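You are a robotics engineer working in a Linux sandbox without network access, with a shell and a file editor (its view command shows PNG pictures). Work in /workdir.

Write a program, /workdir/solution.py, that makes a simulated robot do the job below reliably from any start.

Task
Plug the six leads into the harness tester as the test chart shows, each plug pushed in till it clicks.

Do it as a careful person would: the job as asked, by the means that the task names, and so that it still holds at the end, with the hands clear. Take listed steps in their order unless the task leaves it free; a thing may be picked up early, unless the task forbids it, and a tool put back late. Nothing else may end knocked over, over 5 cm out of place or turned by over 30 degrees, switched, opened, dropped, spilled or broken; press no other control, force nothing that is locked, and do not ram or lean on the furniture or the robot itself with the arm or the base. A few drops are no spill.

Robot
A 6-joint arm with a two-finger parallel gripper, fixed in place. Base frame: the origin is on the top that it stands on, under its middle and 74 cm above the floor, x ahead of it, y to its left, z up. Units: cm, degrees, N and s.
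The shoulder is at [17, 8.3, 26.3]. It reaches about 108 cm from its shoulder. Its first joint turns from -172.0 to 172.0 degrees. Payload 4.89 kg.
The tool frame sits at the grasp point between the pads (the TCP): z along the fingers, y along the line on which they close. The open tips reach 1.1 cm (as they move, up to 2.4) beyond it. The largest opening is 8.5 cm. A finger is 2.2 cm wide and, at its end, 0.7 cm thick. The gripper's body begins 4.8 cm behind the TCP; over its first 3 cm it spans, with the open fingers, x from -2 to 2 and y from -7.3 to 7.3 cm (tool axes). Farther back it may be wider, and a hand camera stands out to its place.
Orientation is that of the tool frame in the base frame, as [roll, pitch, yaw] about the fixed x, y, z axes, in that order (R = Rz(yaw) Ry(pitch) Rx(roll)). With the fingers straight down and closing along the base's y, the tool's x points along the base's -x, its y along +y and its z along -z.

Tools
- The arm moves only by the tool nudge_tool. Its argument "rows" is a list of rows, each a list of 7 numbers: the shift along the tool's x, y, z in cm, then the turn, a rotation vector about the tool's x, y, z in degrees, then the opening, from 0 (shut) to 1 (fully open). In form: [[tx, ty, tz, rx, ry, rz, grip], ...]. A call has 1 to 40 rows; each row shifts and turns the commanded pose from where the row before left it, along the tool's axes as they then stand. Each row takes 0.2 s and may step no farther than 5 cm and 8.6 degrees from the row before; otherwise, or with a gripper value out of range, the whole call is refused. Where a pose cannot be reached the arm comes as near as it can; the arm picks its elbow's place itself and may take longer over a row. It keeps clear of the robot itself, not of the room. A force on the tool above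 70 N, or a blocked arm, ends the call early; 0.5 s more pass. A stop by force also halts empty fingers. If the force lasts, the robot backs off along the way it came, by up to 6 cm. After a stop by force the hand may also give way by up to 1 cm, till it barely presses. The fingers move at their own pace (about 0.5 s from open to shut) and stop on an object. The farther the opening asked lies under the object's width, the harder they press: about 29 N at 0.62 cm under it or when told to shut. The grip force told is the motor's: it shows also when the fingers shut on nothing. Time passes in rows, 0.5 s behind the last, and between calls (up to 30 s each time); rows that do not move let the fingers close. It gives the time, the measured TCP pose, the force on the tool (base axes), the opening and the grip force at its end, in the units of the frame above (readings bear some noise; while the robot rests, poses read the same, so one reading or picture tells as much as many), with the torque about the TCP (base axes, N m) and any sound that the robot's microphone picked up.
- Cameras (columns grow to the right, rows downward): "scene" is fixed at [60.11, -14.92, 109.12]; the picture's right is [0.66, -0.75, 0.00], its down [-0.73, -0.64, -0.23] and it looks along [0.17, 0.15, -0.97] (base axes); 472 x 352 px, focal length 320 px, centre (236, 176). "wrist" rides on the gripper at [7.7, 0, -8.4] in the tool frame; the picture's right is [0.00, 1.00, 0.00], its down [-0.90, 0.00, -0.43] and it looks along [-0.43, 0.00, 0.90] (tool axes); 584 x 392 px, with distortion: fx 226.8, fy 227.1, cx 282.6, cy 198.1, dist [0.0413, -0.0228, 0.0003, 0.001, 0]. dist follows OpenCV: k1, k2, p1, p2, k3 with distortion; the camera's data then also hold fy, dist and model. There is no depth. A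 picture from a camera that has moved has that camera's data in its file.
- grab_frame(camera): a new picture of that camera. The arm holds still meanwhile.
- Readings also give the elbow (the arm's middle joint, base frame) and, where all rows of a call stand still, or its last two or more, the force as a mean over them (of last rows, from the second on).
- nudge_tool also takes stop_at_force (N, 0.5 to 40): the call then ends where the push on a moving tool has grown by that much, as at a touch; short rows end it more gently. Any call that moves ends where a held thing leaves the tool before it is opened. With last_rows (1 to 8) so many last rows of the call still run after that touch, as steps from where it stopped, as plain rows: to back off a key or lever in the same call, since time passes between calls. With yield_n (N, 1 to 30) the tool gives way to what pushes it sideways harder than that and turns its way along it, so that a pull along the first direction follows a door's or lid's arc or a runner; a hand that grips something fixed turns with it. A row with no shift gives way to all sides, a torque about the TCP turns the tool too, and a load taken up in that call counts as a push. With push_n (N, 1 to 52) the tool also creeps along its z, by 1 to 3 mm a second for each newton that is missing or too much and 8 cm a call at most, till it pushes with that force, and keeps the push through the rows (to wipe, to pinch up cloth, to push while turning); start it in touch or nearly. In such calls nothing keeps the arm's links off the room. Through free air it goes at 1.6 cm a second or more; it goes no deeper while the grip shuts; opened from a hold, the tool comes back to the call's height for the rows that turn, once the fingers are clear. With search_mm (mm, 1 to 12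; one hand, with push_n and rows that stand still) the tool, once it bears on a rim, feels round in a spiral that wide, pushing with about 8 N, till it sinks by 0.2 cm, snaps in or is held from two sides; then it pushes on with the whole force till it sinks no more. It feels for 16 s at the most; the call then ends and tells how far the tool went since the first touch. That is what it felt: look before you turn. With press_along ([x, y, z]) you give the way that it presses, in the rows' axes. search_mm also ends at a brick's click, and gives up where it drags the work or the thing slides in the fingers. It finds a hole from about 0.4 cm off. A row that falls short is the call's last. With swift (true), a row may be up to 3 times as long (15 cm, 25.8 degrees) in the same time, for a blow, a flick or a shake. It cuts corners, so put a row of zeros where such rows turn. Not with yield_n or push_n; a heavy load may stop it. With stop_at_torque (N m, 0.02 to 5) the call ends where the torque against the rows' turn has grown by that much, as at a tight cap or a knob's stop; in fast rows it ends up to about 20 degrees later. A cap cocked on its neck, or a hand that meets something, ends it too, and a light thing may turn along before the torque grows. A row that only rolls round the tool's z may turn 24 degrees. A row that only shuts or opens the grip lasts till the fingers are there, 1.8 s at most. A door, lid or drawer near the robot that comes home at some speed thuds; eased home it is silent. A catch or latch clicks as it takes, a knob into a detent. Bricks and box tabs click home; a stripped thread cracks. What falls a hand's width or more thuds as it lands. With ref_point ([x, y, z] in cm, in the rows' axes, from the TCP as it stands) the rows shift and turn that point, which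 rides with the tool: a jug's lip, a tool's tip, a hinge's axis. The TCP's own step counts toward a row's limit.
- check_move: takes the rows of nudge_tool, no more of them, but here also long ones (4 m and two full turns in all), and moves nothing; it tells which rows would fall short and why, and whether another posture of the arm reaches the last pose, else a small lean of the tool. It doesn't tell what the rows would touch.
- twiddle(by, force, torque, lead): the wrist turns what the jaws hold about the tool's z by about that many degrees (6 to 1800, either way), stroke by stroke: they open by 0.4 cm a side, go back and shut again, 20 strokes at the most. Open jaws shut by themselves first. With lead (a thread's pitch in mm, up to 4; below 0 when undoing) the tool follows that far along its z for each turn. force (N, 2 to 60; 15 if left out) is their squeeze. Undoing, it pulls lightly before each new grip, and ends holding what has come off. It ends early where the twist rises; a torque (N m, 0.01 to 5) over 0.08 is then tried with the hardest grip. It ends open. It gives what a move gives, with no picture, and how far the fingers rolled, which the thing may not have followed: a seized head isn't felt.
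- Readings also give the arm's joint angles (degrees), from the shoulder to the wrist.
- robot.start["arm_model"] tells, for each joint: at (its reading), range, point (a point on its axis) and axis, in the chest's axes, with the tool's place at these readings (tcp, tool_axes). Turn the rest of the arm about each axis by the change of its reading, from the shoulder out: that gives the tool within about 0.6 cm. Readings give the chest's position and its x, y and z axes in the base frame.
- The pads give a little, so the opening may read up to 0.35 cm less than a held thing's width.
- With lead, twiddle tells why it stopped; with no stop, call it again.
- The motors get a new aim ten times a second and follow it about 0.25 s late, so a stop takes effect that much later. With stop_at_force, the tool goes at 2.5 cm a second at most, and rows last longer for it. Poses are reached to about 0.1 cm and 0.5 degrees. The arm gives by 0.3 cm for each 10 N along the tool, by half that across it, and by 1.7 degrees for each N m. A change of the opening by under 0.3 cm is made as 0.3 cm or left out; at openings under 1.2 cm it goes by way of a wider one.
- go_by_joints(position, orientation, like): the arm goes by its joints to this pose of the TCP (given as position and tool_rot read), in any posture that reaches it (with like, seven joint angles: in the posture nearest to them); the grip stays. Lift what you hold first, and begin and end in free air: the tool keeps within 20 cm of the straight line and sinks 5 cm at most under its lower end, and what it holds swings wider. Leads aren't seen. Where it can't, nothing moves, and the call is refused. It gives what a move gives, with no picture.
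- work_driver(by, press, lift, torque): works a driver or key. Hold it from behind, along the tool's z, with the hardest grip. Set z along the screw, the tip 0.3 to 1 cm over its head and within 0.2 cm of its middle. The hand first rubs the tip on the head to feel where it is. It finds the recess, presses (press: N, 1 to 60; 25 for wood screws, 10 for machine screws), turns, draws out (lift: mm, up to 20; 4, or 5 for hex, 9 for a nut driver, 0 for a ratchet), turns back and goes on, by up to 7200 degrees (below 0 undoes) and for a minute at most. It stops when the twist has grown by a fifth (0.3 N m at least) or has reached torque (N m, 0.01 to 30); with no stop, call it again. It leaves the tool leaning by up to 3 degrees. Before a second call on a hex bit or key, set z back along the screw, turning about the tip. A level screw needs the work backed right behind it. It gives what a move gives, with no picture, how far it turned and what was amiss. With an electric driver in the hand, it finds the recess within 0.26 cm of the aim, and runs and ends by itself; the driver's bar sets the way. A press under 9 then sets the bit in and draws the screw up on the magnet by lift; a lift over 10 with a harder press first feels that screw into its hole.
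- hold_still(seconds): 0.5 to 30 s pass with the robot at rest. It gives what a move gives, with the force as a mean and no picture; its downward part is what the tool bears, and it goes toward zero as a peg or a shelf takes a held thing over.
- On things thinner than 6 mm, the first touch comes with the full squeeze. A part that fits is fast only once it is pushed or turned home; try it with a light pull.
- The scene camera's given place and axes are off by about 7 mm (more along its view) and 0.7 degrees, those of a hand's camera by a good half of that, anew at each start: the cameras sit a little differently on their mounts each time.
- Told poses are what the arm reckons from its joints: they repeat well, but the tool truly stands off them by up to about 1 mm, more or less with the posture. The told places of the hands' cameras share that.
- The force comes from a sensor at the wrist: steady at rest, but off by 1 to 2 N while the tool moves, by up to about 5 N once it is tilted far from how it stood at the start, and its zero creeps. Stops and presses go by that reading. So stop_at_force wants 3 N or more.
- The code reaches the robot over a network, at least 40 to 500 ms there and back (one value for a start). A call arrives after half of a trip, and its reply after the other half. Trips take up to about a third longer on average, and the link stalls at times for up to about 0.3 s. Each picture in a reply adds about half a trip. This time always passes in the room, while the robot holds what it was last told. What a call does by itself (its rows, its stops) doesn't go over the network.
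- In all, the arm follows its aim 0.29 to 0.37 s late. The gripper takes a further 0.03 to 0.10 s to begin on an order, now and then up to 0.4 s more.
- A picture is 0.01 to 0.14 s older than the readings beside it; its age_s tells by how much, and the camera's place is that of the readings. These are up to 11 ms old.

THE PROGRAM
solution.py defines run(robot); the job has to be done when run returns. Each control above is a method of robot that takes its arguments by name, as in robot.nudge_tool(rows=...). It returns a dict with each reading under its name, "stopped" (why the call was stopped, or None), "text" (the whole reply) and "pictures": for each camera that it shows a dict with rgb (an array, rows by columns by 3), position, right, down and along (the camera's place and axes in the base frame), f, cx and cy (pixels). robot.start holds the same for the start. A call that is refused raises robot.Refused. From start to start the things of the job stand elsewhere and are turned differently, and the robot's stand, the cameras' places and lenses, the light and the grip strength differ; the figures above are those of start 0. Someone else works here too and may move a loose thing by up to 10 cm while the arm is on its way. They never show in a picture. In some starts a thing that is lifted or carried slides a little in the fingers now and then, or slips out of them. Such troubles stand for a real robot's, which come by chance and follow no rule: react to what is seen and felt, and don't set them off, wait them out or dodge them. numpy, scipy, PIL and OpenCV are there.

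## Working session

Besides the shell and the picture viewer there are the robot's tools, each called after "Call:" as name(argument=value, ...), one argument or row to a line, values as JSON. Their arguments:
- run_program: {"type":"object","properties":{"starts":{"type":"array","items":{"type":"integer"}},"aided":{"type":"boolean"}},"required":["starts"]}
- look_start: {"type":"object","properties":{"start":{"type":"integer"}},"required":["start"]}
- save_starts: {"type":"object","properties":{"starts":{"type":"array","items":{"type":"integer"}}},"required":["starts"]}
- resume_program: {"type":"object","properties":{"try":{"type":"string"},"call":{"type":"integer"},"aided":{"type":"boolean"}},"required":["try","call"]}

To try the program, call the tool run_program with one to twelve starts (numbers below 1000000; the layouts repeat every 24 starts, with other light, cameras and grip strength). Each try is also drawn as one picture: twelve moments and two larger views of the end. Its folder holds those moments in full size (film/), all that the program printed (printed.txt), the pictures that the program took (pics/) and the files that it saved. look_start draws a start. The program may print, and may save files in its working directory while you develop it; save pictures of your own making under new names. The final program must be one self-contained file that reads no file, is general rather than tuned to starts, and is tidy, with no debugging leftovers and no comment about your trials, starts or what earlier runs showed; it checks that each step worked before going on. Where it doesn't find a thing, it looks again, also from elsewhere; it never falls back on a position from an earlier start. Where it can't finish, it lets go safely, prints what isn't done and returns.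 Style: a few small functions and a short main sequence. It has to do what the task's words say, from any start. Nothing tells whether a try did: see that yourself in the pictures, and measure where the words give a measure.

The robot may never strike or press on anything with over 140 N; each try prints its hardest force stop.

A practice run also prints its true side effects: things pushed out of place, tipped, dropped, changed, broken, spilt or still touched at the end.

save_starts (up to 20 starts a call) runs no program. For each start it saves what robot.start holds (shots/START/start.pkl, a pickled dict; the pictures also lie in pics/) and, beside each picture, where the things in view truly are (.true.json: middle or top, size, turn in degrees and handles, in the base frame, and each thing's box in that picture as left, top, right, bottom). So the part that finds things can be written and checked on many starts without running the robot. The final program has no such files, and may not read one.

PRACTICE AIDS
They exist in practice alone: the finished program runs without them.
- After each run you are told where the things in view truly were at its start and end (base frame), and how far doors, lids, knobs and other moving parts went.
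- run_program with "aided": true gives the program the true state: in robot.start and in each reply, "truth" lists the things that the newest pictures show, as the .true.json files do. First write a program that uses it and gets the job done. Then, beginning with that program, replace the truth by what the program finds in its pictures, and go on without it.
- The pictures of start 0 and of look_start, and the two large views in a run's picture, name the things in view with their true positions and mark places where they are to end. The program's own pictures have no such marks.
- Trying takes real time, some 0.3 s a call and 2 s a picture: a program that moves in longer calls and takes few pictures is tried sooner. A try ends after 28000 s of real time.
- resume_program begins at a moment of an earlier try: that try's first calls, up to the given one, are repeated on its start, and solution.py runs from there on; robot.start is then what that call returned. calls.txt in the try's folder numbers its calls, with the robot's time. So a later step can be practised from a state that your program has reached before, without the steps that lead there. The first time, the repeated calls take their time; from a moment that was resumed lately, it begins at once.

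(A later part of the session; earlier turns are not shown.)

Call:
run_program(
  starts=[1032,1033,1034,1035,1036,1037,1038,1039,1040,1041,1042,1043],
)

```text
start 1032: the program ran to its end; ended at 1229 s after 546 calls; force stops 0; side effects: none; picture: runs/067_start1032/film.png
truly, at the start (base frame, cm): red lead middle [87.7, 4.2, 0.3]; red plug middle [79.6, 13.5, 0.8], turned 27.0 degrees; red plug middle [84.5, 16.2, 0.8], turned 28.0 degrees; blue lead middle [45.6, -8.7, 0.3]; blue plug middle [44.7, 3.7, 0.8], turned -9.0 degrees; blue plug middle [50.3, 2.8, 0.8], turned -9.0 degrees; yellow lead middle [100.0, -0.8, 0.3]; yellow plug middle [102.4, 11.4, 0.8], turned -24.0 degrees; yellow plug middle [107.5, 9.0, 0.8], turned -24.0 degrees; white lead middle [62.9, -6.7, 0.3]; white plug middle [57.2, 4.3, 0.8], turned 14.0 degrees; white plug middle [62.7, 5.7, 0.8], turned 14.0 degrees; orange lead middle [68.0, 1.7, 0.3]; orange plug middle [67.0, 14.6, 0.8], turned -28.0 degrees; orange plug middle [72.0, 11.9, 0.8], turned -28.0 degrees; black lead middle [90.7, -3.2, 0.4]
truly, at the end (base frame, cm): red lead middle [67.8, 10.1, 2.3]; red plug middle [51.5, 18.1, 4.6], turned 0.0 degrees; red plug middle [83.7, 18.1, 4.6], turned 0.0 degrees; blue lead middle [68.0, 7.5, 3.6]; blue plug middle [55.7, 18.1, 4.6], turned 0.0 degrees; blue plug middle [79.5, 18.1, 4.6], turned 0.0 degrees; yellow lead middle [76.0, 9.8, 2.7]; yellow plug middle [59.9, 18.1, 4.6], turned 0.0 degrees; yellow plug middle [92.1, 18.1, 4.6], turned 0.0 degrees; white lead middle [80.3, 10.5, 3.7]; white plug middle [96.3, 18.1, 4.6], turned 0.0 degrees; white plug middle [64.1, 18.1, 4.6], turned 0.0 degrees; orange lead middle [84.3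, 10.5, 2.4]; orange plug middle [68.3, 18.1, 4.6], turned 0.0 degrees; orange plug middle [100.5, 18.1, 4.6], turned 0.0 degrees; black lead middle [80.0, 6.7, 2.3]
Plugging in the red lead.
A step failed at 248 s: there is no way to a pose.
Plugging in the orange lead.
Plugging in the yellow lead.
Plugging in the black lead.
Plugging in the white lead.
A step failed at 865 s: another lead is between the fingers with the white plug.
A step failed at 1025 s: the white plug is not between the fingers.
Plugging in the blue lead.
All twelve plugs have clicked in and sit as the chart shows.

start 1033: the program ran to its end; ended at 1201 s after 517 calls; force stops 0; side effects: none; picture: runs/067_start1033/film.png
truly, at the start (base frame, cm): red lead middle [82.9, -1.9, 0.3]; red plug middle [78.8, 9.8, 0.8], turned 6.0 degrees; red plug middle [84.4, 10.4, 0.8], turned 6.0 degrees; blue lead middle [47.2, 5.0, 0.3]; blue plug middle [39.4, 14.5, 0.8], turned 26.0 degrees; blue plug middle [44.4, 17.0, 0.8], turned 26.0 degrees; yellow lead middle [96.7, -7.7, 0.3]; yellow plug middle [94.4, 4.5, 0.8], turned -3.0 degrees; yellow plug middle [100.0, 4.2, 0.8], turned -3.0 degrees; white lead middle [60.1, -5.9, 0.3]; white plug middle [57.5, 6.2, 0.8], turned -1.0 degrees; white plug middle [63.1, 6.1, 0.8], turned -1.0 degrees; orange lead middle [75.4, 5.0, 0.3]; orange plug middle [73.3, 15.5, 0.8], turned 18.0 degrees; orange plug middle [78.6, 17.1, 0.8], turned 18.0 degrees; black lead middle [87.1, -9.2, 0.4]
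truly, at the end (base frame, cm): red lead middle [68.4, 10.9, 2.3]; red plug middle [51.5, 18.1, 4.6], turned 1.0 degrees; red plug middle [83.7, 18.1, 4.6], turned 0.0 degrees; blue lead middle [67.6, 7.8, 2.4]; blue plug middle [55.7, 18.1, 4.6], turned 0.0 degrees; blue plug middle [79.5, 18.1, 4.6], turned 0.0 degrees; yellow lead middle [75.5, 10.0, 2.3]; yellow plug middle [59.9, 18.1, 4.6], turned 0.0 degrees; yellow plug middle [92.1, 18.1, 4.6], turned 0.0 degrees; white lead middle [80.2, 9.8, 3.0]; white plug middle [64.1, 18.1, 4.6], turned 0.0 degrees; white plug middle [96.3, 18.1, 4.6], turned 0.0 degrees; orange lead middle [82.5, 14.2, 2.9]; orange plug middle [68.3, 18.1, 4.6], turned 0.0 degrees; orange plug middle [100.5, 18.1, 4.5], turned 0.0 degrees; black lead middle [77.3, 8.4, 2.2]
Plugging in the red lead.
Plugging in the orange lead.
Plugging in the black lead.
Plugging in the yellow lead.
Plugging in the white lead.
Plugging in the blue lead.
All twelve plugs have clicked in and sit as the chart shows.

start 1034: the program ran to its end; ended at 1074 s after 492 calls; force stops 0; side effects: none; picture: runs/067_start1034/film.png
truly, at the start (base frame, cm): red lead middle [83.2, 3.5, 0.3]; red plug middle [80.1, 15.5, 0.8], turned 1.0 degrees; red plug middle [85.7, 15.7, 0.8], turned 1.0 degrees; blue lead middle [35.6, 2.6, 0.3]; blue plug middle [39.5, 14.4, 0.8], turned -31.0 degrees; blue plug middle [44.3, 11.5, 0.8], turned -31.0 degrees; yellow lead middle [97.0, -11.2, 0.3]; yellow plug middle [94.9, 1.1, 0.8], turned -3.0 degrees; yellow plug middle [100.5, 0.8, 0.8], turned -3.0 degrees; white lead middle [65.4, -7.1, 0.5]; white plug middle [57.6, 2.6, 0.8], turned 27.0 degrees; white plug middle [62.8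, 5.1, 0.8], turned 25.0 degrees; orange lead middle [65.2, -3.7, 0.4]; orange plug middle [70.4, 7.5, 0.8], turned -37.0 degrees; orange plug middle [74.9, 4.2, 0.8], turned -37.0 degrees; black lead middle [97.7, 2.8, 0.4]
truly, at the end (base frame, cm): red lead middle [67.6, 10.1, 2.4]; red plug middle [51.5, 18.1, 4.6], turned 0.0 degrees; red plug middle [83.7, 18.1, 4.6], turned 0.0 degrees; blue lead middle [67.7, 7.7, 2.5]; blue plug middle [55.7, 18.1, 4.6], turned 0.0 degrees; blue plug middle [79.5, 18.1, 4.6], turned 0.0 degrees; yellow lead middle [76.0, 9.8, 2.8]; yellow plug middle [59.9, 18.1, 4.6], turned 0.0 degrees; yellow plug middle [92.1, 18.1, 4.6], turned 0.0 degrees; white lead middle [80.2, 9.8, 3.4]; white plug middle [96.3, 18.1, 4.6], turned 180.0 degrees; white plug middle [64.1, 18.1, 4.6], turned -180.0 degrees; orange lead middle [84.4, 9.8, 3.0]; orange plug middle [68.3, 18.1, 4.6], turned 0.0 degrees; orange plug middle [100.5, 18.1, 4.6], turned 0.0 degrees; black lead middle [77.8, 7.5, 2.0]
Plugging in the red lead.
A step failed at 239 s: the red plug slipped from the fingers.
Plugging in the black lead.
Plugging in the yellow lead.
Plugging in the orange lead.
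Plugging in the white lead.
Plugging in the blue lead.
All twelve plugs have clicked in and sit as the chart shows.

start 1035: the program ran to its end; ended at 1120 s after 486 calls; force stops 0; side effects: none; picture: runs/067_start1035/film.png
truly, at the start (base frame, cm): red lead middle [78.2, -2.7, 0.3]; red plug middle [76.8, 9.6, 0.8], turned -6.0 degrees; red plug middle [82.4, 8.9, 0.8], turned -6.0 degrees; blue lead middle [37.7, 8.5, 0.3]; blue plug middle [36.4, 20.8, 0.8], turned -7.0 degrees; blue plug middle [41.9, 20.2, 0.8], turned -7.0 degrees; yellow lead middle [102.8, -7.0, 0.3]; yellow plug middle [102.0, 5.4, 0.8], turned -9.0 degrees; yellow plug middle [107.5, 4.5, 0.8], turned -9.0 degrees; white lead middle [54.6, -6.7, 0.3]; white plug middle [55.4, 5.7, 0.8], turned -17.0 degrees; white plug middle [60.7, 4.1, 0.8], turned -17.0 degrees; orange lead middle [71.8, 4.3, 0.3]; orange plug middle [70.7, 16.7, 0.8], turned -8.0 degrees; orange plug middle [76.2, 15.9, 0.8], turned -8.0 degrees; black lead middle [96.5, 0.3, 0.3]
truly, at the end (base frame, cm): red lead middle [67.6, 10.0, 2.5]; red plug middle [51.5, 18.1, 4.6], turned 0.0 degrees; red plug middle [83.7, 18.1, 4.6], turned 0.0 degrees; blue lead middle [67.7, 7.7, 2.5]; blue plug middle [55.7, 18.1, 4.6], turned 0.0 degrees; blue plug middle [79.5, 18.1, 4.6], turned 0.0 degrees; yellow lead middle [75.9, 9.7, 3.3]; yellow plug middle [59.9, 18.1, 4.6], turned 0.0 degrees; yellow plug middle [92.1, 18.1, 4.6], turned 0.0 degrees; white lead middle [80.2, 9.8, 3.1]; white plug middle [64.1, 18.1, 4.6], turned 0.0 degrees; white plug middle [96.3, 18.1, 4.6], turned 0.0 degrees; orange lead middle [84.4, 9.7, 3.0]; orange plug middle [68.3, 18.1, 4.6], turned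 0.0 degrees; orange plug middle [100.5, 18.1, 4.6], turned 0.0 degrees; black lead middle [80.2, 6.7, 1.9]
Plugging in the red lead.
Plugging in the black lead.
Plugging in the orange lead.
A step failed at 537 s: the orange plug slipped from the fingers.
Plugging in the white lead.
Plugging in the blue lead.
Plugging in the yellow lead.
All twelve plugs have clicked in and sit as the chart shows.

start 1036: the program ran to its end; ended at 1077 s after 478 calls; force stops 0; side effects: none; picture: runs/067_start1036/film.png
truly, at the start (base frame, cm): red lead middle [87.5, -4.0, 0.3]; red plug middle [78.3, 4.4, 0.8], turned 35.0 degrees; red plug middle [82.9, 7.5, 0.8], turned 35.0 degrees; blue lead middle [38.5, 4.5, 0.3]; blue plug middle [42.3, 16.3, 0.8], turned -31.0 degrees; blue plug middle [47.1, 13.4, 0.8], turned -31.0 degrees; yellow lead middle [103.6, 5.0, 0.3]; white lead middle [52.9, -7.2, 0.3]; white plug middle [56.6, 4.6, 0.8], turned -30.0 degrees; white plug middle [61.4, 1.8, 0.8], turned -30.0 degrees; orange lead middle [64.5, 0.9, 0.3]; orange plug middle [59.7, 12.4, 0.8], turned -28.0 degrees; orange plug middle [64.7, 9.8, 0.8], turned -28.0 degrees; black lead middle [85.0, 3.7, 0.9]; black plug middle [88.2, 15.5, 0.8], turned -28.0 degrees
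truly, at the end (base frame, cm): red lead middle [67.5, 10.0, 2.2]; red plug middle [51.5, 18.1, 4.6], turned 1.0 degrees; red plug middle [83.7, 18.1, 4.6], turned 0.0 degrees; blue lead middle [67.9, 7.7, 2.7]; blue plug middle [55.7, 18.1, 4.6], turned 0.0 degrees; blue plug middle [79.5, 18.1, 4.6], turned 0.0 degrees; yellow lead middle [76.0, 9.6, 3.7]; yellow plug middle [59.9, 18.1, 4.6], turned 0.0 degrees; yellow plug middle [92.1, 18.1, 4.6], turned 0.0 degrees; white lead middle [80.1, 9.7, 3.4]; white plug middle [64.1, 18.1, 4.6], turned 0.0 degrees; white plug middle [96.3, 18.1, 4.6], turned 0.0 degrees; orange lead middle [84.8, 11.1, 2.5]; orange plug middle [68.3, 18.1, 4.7], turned 0.0 degrees; orange plug middle [100.5, 18.1, 4.6], turned 0.0 degrees; black lead middle [80.2, 6.7, 2.3]
Plugging in the red lead.
Plugging in the black lead.
A step failed at 252 s: the black plug is not in its place between the fingers.
Plugging in the orange lead.
Plugging in the white lead.
Plugging in the blue lead.
Plugging in the yellow lead.
All twelve plugs have clicked in and sit as the chart shows.

start 1037: the program ran to its end; ended at 991 s after 494 calls; force stops 0; side effects: none; picture: runs/067_start1037/film.png
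truly, at the start (base frame, cm): red lead middle [83.0, -5.3, 0.3]; red plug middle [76.6, 5.3, 0.8], turned 18.0 degrees; red plug middle [81.9, 7.1, 0.8], turned 18.0 degrees; blue lead middle [39.1, -0.1, 0.3]; blue plug middle [43.7, 11.4, 0.8], turned -35.0 degrees; blue plug middle [48.3, 8.2, 0.8], turned -35.0 degrees; yellow lead middle [103.8, -6.2, 0.3]; yellow plug middle [102.4, 6.1, 0.8], turned -6.0 degrees; yellow plug middle [107.9, 5.5, 0.8], turned -6.0 degrees; white lead middle [62.2, -2.7, 0.3]; white plug middle [56.5, 8.3, 0.8], turned 14.0 degrees; white plug middle [61.9, 9.7, 0.8], turned 14.0 degrees; orange lead middle [72.8, 3.8, 0.3]; orange plug middle [69.2, 15.2, 0.8], turned 12.0 degrees; orange plug middle [74.7, 16.4, 0.8], turned 12.0 degrees; black lead middle [99.3, 2.7, 0.3]
truly, at the end (base frame, cm): red lead middle [67.6, 10.0, 2.4]; red plug middle [51.5, 18.1, 4.6], turned 0.0 degrees; red plug middle [83.7, 18.1, 4.6], turned 0.0 degrees; blue lead middle [67.7, 7.7, 2.5]; blue plug middle [55.7, 18.1, 4.6], turned 0.0 degrees; blue plug middle [79.5, 18.1, 4.6], turned 0.0 degrees; yellow lead middle [75.9, 9.7, 3.3]; yellow plug middle [59.9, 18.1, 4.6], turned 0.0 degrees; yellow plug middle [92.1, 18.1, 4.6], turned 0.0 degrees; white lead middle [80.2, 9.8, 3.2]; white plug middle [64.1, 18.1, 4.6], turned 0.0 degrees; white plug middle [96.3, 18.1, 4.6], turned 0.0 degrees; orange lead middle [84.2, 9.8, 3.0]; orange plug middle [68.3, 18.1, 4.6], turned 0.0 degrees; orange plug middle [100.5, 18.1, 4.6], turned 0.0 degrees; black lead middle [77.3, 7.9, 2.2]
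Plugging in the red lead.
Plugging in the black lead.
Plugging in the orange lead.
Plugging in the white lead.
Plugging in the blue lead.
Plugging in the yellow lead.
All twelve plugs have clicked in and sit as the chart shows.

start 1038: the program ran to its end; ended at 1060 s after 481 calls; force stops 0; side effects: none; picture: runs/067_start1038/film.png
truly, at the start (base frame, cm): red lead middle [74.9, -2.1, 0.3]; red plug middle [77.4, 10.1, 0.8], turned -25.0 degrees; red plug middle [82.5, 7.7, 0.8], turned -25.0 degrees; blue lead middle [45.9, -4.6, 0.3]; blue plug middle [39.5, 6.0, 0.8], turned 18.0 degrees; blue plug middle [44.8, 7.7, 0.8], turned 18.0 degrees; yellow lead middle [101.6, -2.7, 0.3]; yellow plug middle [103.2, 9.6, 0.8], turned -20.0 degrees; yellow plug middle [108.4, 7.6, 0.8], turned -20.0 degrees; white lead middle [52.3, 4.7, 0.3]; white plug middle [48.5, 16.5, 0.8], turned 5.0 degrees; white plug middle [54.1, 17.0, 0.8], turned 5.0 degrees; orange lead middle [66.0, 1.8, 0.3]; orange plug middle [63.5, 14.0, 0.8], turned -2.0 degrees; orange plug middle [69.1, 13.8, 0.8], turned -1.0 degrees; black lead middle [88.4, 4.1, 0.3]
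truly, at the end (base frame, cm): red lead middle [67.6, 10.1, 2.5]; red plug middle [51.5, 18.1, 4.6], turned 0.0 degrees; red plug middle [83.7, 18.1, 4.7], turned 0.0 degrees; blue lead middle [67.7, 7.7, 2.4]; blue plug middle [55.7, 18.1, 4.6], turned 0.0 degrees; blue plug middle [79.5, 18.1, 4.5], turned 0.0 degrees; yellow lead middle [76.0, 9.7, 3.1]; yellow plug middle [59.9, 18.1, 4.6], turned 0.0 degrees; yellow plug middle [92.1, 18.1, 4.6], turned 0.0 degrees; white lead middle [80.2, 9.8, 3.2]; white plug middle [64.1, 18.1, 4.6], turned 0.0 degrees; white plug middle [96.3, 18.1, 4.6], turned 0.0 degrees; orange lead middle [84.4, 9.8, 3.0]; orange plug middle [68.3, 18.1, 4.6], turned 0.0 degrees; orange plug middle [100.5, 18.1, 4.6], turned 0.0 degrees; black lead middle [80.2, 6.8, 2.0]
Plugging in the red lead.
Plugging in the black lead.
Plugging in the orange lead.
A step failed at 450 s: the orange plug slipped from the fingers.
Plugging in the yellow lead.
Plugging in the white lead.
Plugging in the blue lead.
All twelve plugs have clicked in and sit as the chart shows.

start 1039: the program ran to its end; ended at 1216 s after 559 calls; force stops 0; side effects: none; picture: runs/067_start1039/film.png
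truly, at the start (base frame, cm): red lead middle [82.0, 0.5, 0.3]; blue lead middle [40.7, 0.7, 0.3]; blue plug middle [38.1, 12.8, 0.8], turned -1.0 degrees; blue plug middle [43.7, 12.7, 0.8], turned -1.0 degrees; yellow lead middle [99.2, -3.8, 0.5]; yellow plug middle [104.4, 7.5, 0.8], turned -38.0 degrees; yellow plug middle [108.8, 4.2, 0.8], turned -40.0 degrees; white lead middle [60.7, -7.1, 0.3]; white plug middle [57.9, 4.9, 0.8], turned 0.0 degrees; white plug middle [63.5, 4.9, 0.8], turned 0.0 degrees; orange lead middle [71.4, -5.4, 0.3]; orange plug middle [68.9, 6.8, 0.8], turned 2.0 degrees; orange plug middle [72.8, 6.5, 0.8], turned 7.0 degrees; black lead middle [103.5, -2.5, 0.4]; black plug middle [93.7, 5.2, 0.9], turned 40.0 degrees; black plug middle [98.1, 8.6, 0.8], turned 37.0 degrees
truly, at the end (base frame, cm): red lead middle [67.6, 9.7, 3.2]; red plug middle [51.5, 18.1, 4.6], turned 0.0 degrees; red plug middle [83.7, 18.1, 4.6], turned 0.0 degrees; blue lead middle [67.8, 7.6, 3.0]; blue plug middle [55.7, 18.1, 4.6], turned 0.0 degrees; blue plug middle [79.5, 18.1, 4.6], turned 0.0 degrees; yellow lead middle [76.0, 9.7, 3.4]; yellow plug middle [92.1, 18.1, 4.6], turned 180.0 degrees; yellow plug middle [59.9, 18.1, 4.6], turned -180.0 degrees; white lead middle [80.1, 9.7, 3.5]; white plug middle [64.1, 18.1, 4.6], turned 0.0 degrees; white plug middle [96.3, 18.1, 4.6], turned 0.0 degrees; orange lead middle [84.4, 9.7, 3.1]; orange plug middle [68.3, 18.1, 4.6], turned 0.0 degrees; orange plug middle [100.5, 18.1, 4.6], turned 0.0 degrees; black lead middle [80.2, 6.8, 2.1]
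Plugging in the black lead.
Plugging in the orange lead.
Plugging in the yellow lead.
Plugging in the red lead.
Plugging in the white lead.
Plugging in the blue lead.
All twelve plugs have clicked in and sit as the chart shows.

start 1040: the program ran to its end; ended at 1035 s after 489 calls; force stops 0; side effects: none; picture: runs/067_start1040/film.png
truly, at the start (base frame, cm): red lead middle [51.8, -3.6, 0.4]; red plug middle [46.1, -14.6, 0.8], turned 139.0 degrees; red plug middle [41.8, -11.0, 0.8], turned 139.0 degrees; blue lead middle [73.6, -41.5, 0.3]; blue plug middle [70.4, -53.5, 0.8], turned 152.0 degrees; yellow lead middle [41.2, 20.7, 0.3]; yellow plug middle [36.8, 9.1, 0.8], turned 146.0 degrees; yellow plug middle [32.2, 12.2, 0.8], turned 146.0 degrees; white lead middle [74.3, -12.8, 0.4]; white plug middle [71.9, -24.9, 0.8], turned 155.0 degrees; white plug middle [66.7, -22.6, 0.9], turned 157.0 degrees; orange lead middle [62.6, -19.0, 0.3]; orange plug middle [52.6, -26.3, 0.8], turned 113.0 degrees; orange plug middle [50.4, -21.1, 0.8], turned 113.0 degrees; black lead middle [51.4, 1.0, 0.4]; black plug middle [39.5, -3.8, 0.8], turned 103.0 degrees
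truly, at the end (base frame, cm): red lead middle [58.1, -23.1, 2.8]; red plug middle [41.1, -17.3, 4.6], turned -45.0 degrees; red plug middle [63.8, -40.1, 4.6], turned -45.0 degrees; blue lead middle [59.7, -21.3, 2.6]; blue plug middle [60.9, -37.1, 4.6], turned 135.0 degrees; blue plug middle [44.0, -20.3, 4.6], turned 135.0 degrees; yellow lead middle [52.5, -16.8, 3.5]; yellow plug middle [57.9, -34.2, 4.6], turned 135.0 degrees; yellow plug middle [35.1, -11.4, 4.6], turned 135.0 degrees; white lead middle [49.4, -13.9, 3.2]; white plug middle [54.9, -31.2, 4.6], turned 135.0 degrees; white plug middle [32.2, -8.4, 4.6], turned 135.0 degrees; orange lead middle [46.3, -11.1, 2.4]; orange plug middle [52.0, -28.2, 4.6], turned 135.0 degrees; orange plug middle [29.2, -5.5, 4.6], turned 135.0 degrees; black lead middle [51.6, -11.8, 2.2]
Plugging in the orange lead.
Plugging in the red lead.
Plugging in the black lead.
Plugging in the white lead.
Plugging in the blue lead.
Plugging in the yellow lead.
All twelve plugs have clicked in and sit as the chart shows.

start 1041: the program ran to its end; ended at 1064 s after 513 calls; force stops 0; side effects: none; picture: runs/067_start1041/film.png
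truly, at the start (base frame, cm): red lead middle [83.5, -5.9, 0.4]; red plug middle [77.9, 5.2, 0.8], turned 15.0 degrees; red plug middle [83.3, 6.4, 0.8], turned 14.0 degrees; blue lead middle [45.7, -3.6, 0.3]; blue plug middle [41.2, 8.0, 0.8], turned 8.0 degrees; blue plug middle [46.7, 8.8, 0.8], turned 8.0 degrees; yellow lead middle [106.1, -3.9, 0.3]; yellow plug middle [105.3, 8.5, 0.8], turned -9.0 degrees; yellow plug middle [110.9, 7.6, 0.8], turned -9.0 degrees; white lead middle [63.4, -5.8, 0.3]; white plug middle [55.6, 3.8, 0.8], turned 26.0 degrees; white plug middle [60.6, 6.3, 0.8], turned 26.0 degrees; orange lead middle [75.4, 4.3, 0.5]; orange plug middle [72.3, 16.3, 0.8], turned -1.0 degrees; orange plug middle [77.9, 16.2, 0.8], turned -1.0 degrees; black lead middle [89.7, -3.9, 0.4]
truly, at the end (base frame, cm): red lead middle [67.5, 10.1, 2.4]; red plug middle [51.5, 18.1, 4.6], turned 0.0 degrees; red plug middle [83.7, 18.1, 4.6], turned 0.0 degrees; blue lead middle [67.6, 7.8, 2.4]; blue plug middle [55.7, 18.1, 4.6], turned 0.0 degrees; blue plug middle [79.5, 18.1, 4.6], turned 0.0 degrees; yellow lead middle [75.9, 9.7, 3.3]; yellow plug middle [59.9, 18.1, 4.6], turned 0.0 degrees; yellow plug middle [92.1, 18.1, 4.6], turned 0.0 degrees; white lead middle [80.2, 9.8, 3.0]; white plug middle [64.1, 18.1, 4.6], turned 0.0 degrees; white plug middle [96.3, 18.1, 4.6], turned 0.0 degrees; orange lead middle [84.4, 9.8, 2.3]; orange plug middle [68.3, 18.1, 4.6], turned 0.0 degrees; orange plug middle [100.5, 18.1, 4.6], turned 0.0 degrees; black lead middle [78.0, 7.6, 2.0]
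Plugging in the orange lead.
Plugging in the red lead.
Plugging in the black lead.
Plugging in the white lead.
Plugging in the blue lead.
Plugging in the yellow lead.
All twelve plugs have clicked in and sit as the chart shows.

start 1042: the program ran to its end; ended at 1642 s after 668 calls; force stops 0; side effects: none; picture: runs/067_start1042/film.png
truly, at the start (base frame, cm): red lead middle [74.7, 4.6, 0.4]; red plug middle [77.8, 16.6, 0.8], turned -26.0 degrees; blue lead middle [44.6, 2.7, 0.3]; blue plug middle [42.6, 15.0, 0.8], turned -4.0 degrees; blue plug middle [48.2, 14.6, 0.8], turned -4.0 degrees; yellow lead middle [102.3, -2.4, 0.3]; yellow plug middle [104.0, 9.9, 0.8], turned -21.0 degrees; yellow plug middle [109.2, 7.9, 0.8], turned -21.0 degrees; white lead middle [58.7, -4.3, 0.3]; white plug middle [53.3, 6.8, 0.8], turned 13.0 degrees; white plug middle [58.7, 8.1, 0.8], turned 13.0 degrees; orange lead middle [76.6, -4.3, 0.4]; orange plug middle [70.1, 6.5, 0.8], turned 21.0 degrees; orange plug middle [72.8, 6.6, 1.2], turned 36.0 degrees; black lead middle [92.1, -2.8, 0.3]; black plug middle [88.3, 9.0, 0.8], turned 5.0 degrees
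truly, at the end (base frame, cm): red lead middle [67.7, 10.0, 2.4]; red plug middle [51.5, 18.1, 4.6], turned 1.0 degrees; red plug middle [83.7, 18.1, 4.6], turned 0.0 degrees; blue lead middle [67.7, 7.7, 2.5]; blue plug middle [55.7, 18.1, 4.6], turned 0.0 degrees; blue plug middle [79.5, 18.1, 4.6], turned 0.0 degrees; yellow lead middle [75.9, 9.7, 3.4]; yellow plug middle [59.9, 18.1, 4.6], turned 0.0 degrees; yellow plug middle [92.1, 18.1, 4.6], turned 0.0 degrees; white lead middle [80.2, 9.7, 3.2]; white plug middle [64.1, 18.1, 4.6], turned 0.0 degrees; white plug middle [96.3, 18.1, 4.5], turned 0.0 degrees; orange lead middle [84.2, 9.9, 3.3]; orange plug middle [100.5, 18.1, 4.6], turned 179.0 degrees; orange plug middle [68.3, 18.1, 4.6], turned -180.0 degrees; black lead middle [80.1, 6.8, 2.1]
Plugging in the red lead.
Plugging in the black lead.
Plugging in the orange lead.
A step failed at 674 s: another lead is between the fingers with the orange plug.
A step failed at 1089 s: the plug did not enter A5.
Plugging in the white lead.
Plugging in the blue lead.
Plugging in the yellow lead.
All twelve plugs have clicked in and sit as the chart shows.

start 1043: the program ran to its end; ended at 1144 s after 520 calls; force stops 0; side effects: none; picture: runs/067_start1043/film.png
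truly, at the start (base frame, cm): red lead middle [82.1, 2.3, 0.3]; red plug middle [81.0, 14.6, 0.8], turned -8.0 degrees; red plug middle [86.5, 13.8, 0.8], turned -8.0 degrees; blue lead middle [40.4, 0.8, 0.3]; blue plug middle [39.3, 13.2, 0.8], turned -8.0 degrees; blue plug middle [44.8, 12.4, 0.8], turned -8.0 degrees; yellow lead middle [99.4, -7.0, 0.5]; yellow plug middle [103.2, 4.4, 0.8], turned -38.0 degrees; yellow plug middle [109.0, 1.6, 0.8], turned -33.0 degrees; white lead middle [56.0, -1.6, 0.3]; white plug middle [52.6, 10.3, 0.8], turned 3.0 degrees; white plug middle [58.2, 10.6, 0.8], turned 3.0 degrees; orange lead middle [69.2, 0.4, 0.3]; orange plug middle [65.6, 12.3, 0.8], turned 4.0 degrees; orange plug middle [71.2, 12.6, 0.8], turned 4.0 degrees; black lead middle [98.4, -7.6, 0.5]
truly, at the end (base frame, cm): red lead middle [67.6, 10.0, 2.5]; red plug middle [51.5, 18.1, 4.6], turned 0.0 degrees; red plug middle [83.7, 18.1, 4.6], turned 0.0 degrees; blue lead middle [67.8, 7.7, 2.6]; blue plug middle [55.7, 18.1, 4.6], turned 0.0 degrees; blue plug middle [79.5, 18.1, 4.6], turned 0.0 degrees; yellow lead middle [76.1, 9.8, 3.1]; yellow plug middle [92.1, 18.1, 4.6], turned 180.0 degrees; yellow plug middle [59.9, 18.1, 4.6], turned -179.0 degrees; white lead middle [80.2, 9.7, 3.4]; white plug middle [64.1, 18.1, 4.6], turned 0.0 degrees; white plug middle [96.3, 18.1, 4.6], turned 0.0 degrees; orange lead middle [84.3, 9.7, 3.2]; orange plug middle [68.3, 18.1, 4.6], turned 0.0 degrees; orange plug middle [100.5, 18.1, 4.6], turned 0.0 degrees; black lead middle [80.2, 8.2, 2.7]
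Plugging in the red lead.
Plugging in the yellow lead.
Plugging in the black lead.
Plugging in the orange lead.
A step failed at 770 s: the plug did not enter B6.
Plugging in the white lead.
Plugging in the blue lead.
All twelve plugs have clicked in and sit as the chart shows.
```

```bash
cd /workdir && cmp solution.py runs/067_start1043/solution.py && cmp solution.py runs/066_start1020/solution.py && echo "same file" && python - <<'E'
import cv2,numpy as np
ims=[]
for s in range(1032,1044):
    w=cv2.imread(f'runs/067_start{s}/film.png')[600:850,660:1260].copy()
    cv2.putText(w,str(s),(5,240),0,.7,(255,0,255),2)
    ims.append(w)
cv2.imwrite('tmp/a.png',np.vstack([np.hstack(ims[i:i+3]) for i in range(0,12,3)]))
E
grep -H "failed\|Not done" runs/066_*/printed.txt runs/067_*/printed.txt; grep -n "open(\|pickle\|truth\|imwrite\|sleep" solution.py
```

```text
same file
runs/066_start1025/printed.txt:A step failed at 758 s: the fingers came down on something.
runs/066_start1025/printed.txt:A step failed at 844 s: the black plug is not between the fingers.
runs/066_start1025/printed.txt:A step failed at 930 s: the black plug is not between the fingers.
runs/066_start1025/printed.txt:A step failed at 989 s: the black plug is not between the fingers.
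runs/066_start1025/printed.txt:A step failed at 1350 s: the red plug is not in its place between the fingers.
runs/066_start1027/printed.txt:A step failed at 632 s: the plug did not enter A1.
runs/066_start1029/printed.txt:A step failed at 360 s: the yellow plug is not between the fingers.
runs/066_start1030/printed.txt:A step failed at 338 s: the yellow plug is not in its place between the fingers.
runs/067_start1032/printed.txt:A step failed at 248 s: there is no way to a pose.
runs/067_start1032/printed.txt:A step failed at 865 s: another lead is between the fingers with the white plug.
runs/067_start1032/printed.txt:A step failed at 1025 s: the white plug is not between the fingers.
runs/067_start1034/printed.txt:A step failed at 239 s: the red plug slipped from the fingers.
runs/067_start1035/printed.txt:A step failed at 537 s: the orange plug slipped from the fingers.
runs/067_start1036/printed.txt:A step failed at 252 s: the black plug is not in its place between the fingers.
runs/067_start1038/printed.txt:A step failed at 450 s: the orange plug slipped from the fingers.
runs/067_start1042/printed.txt:A step failed at 674 s: another lead is between the fingers with the orange plug.
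runs/067_start1042/printed.txt:A step failed at 1089 s: the plug did not enter A5.
runs/067_start1043/printed.txt:A step failed at 770 s: the plug did not enter B6.
```

View /workdir/tmp/a.png

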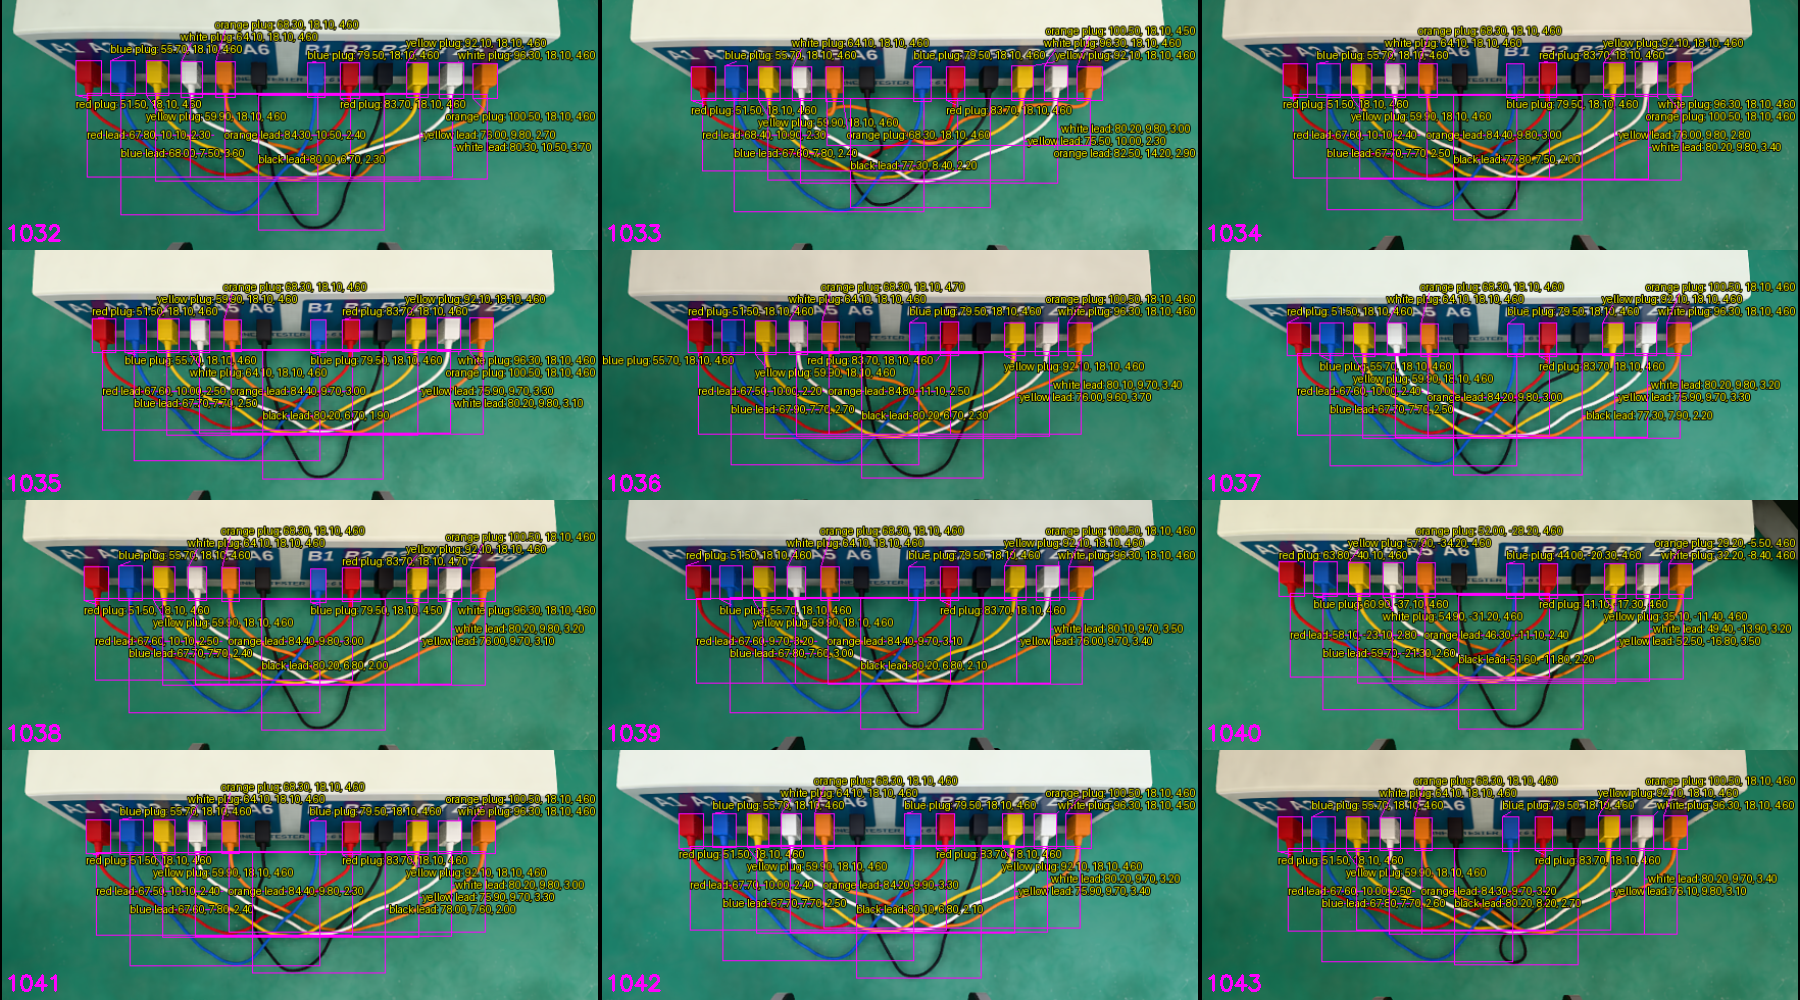

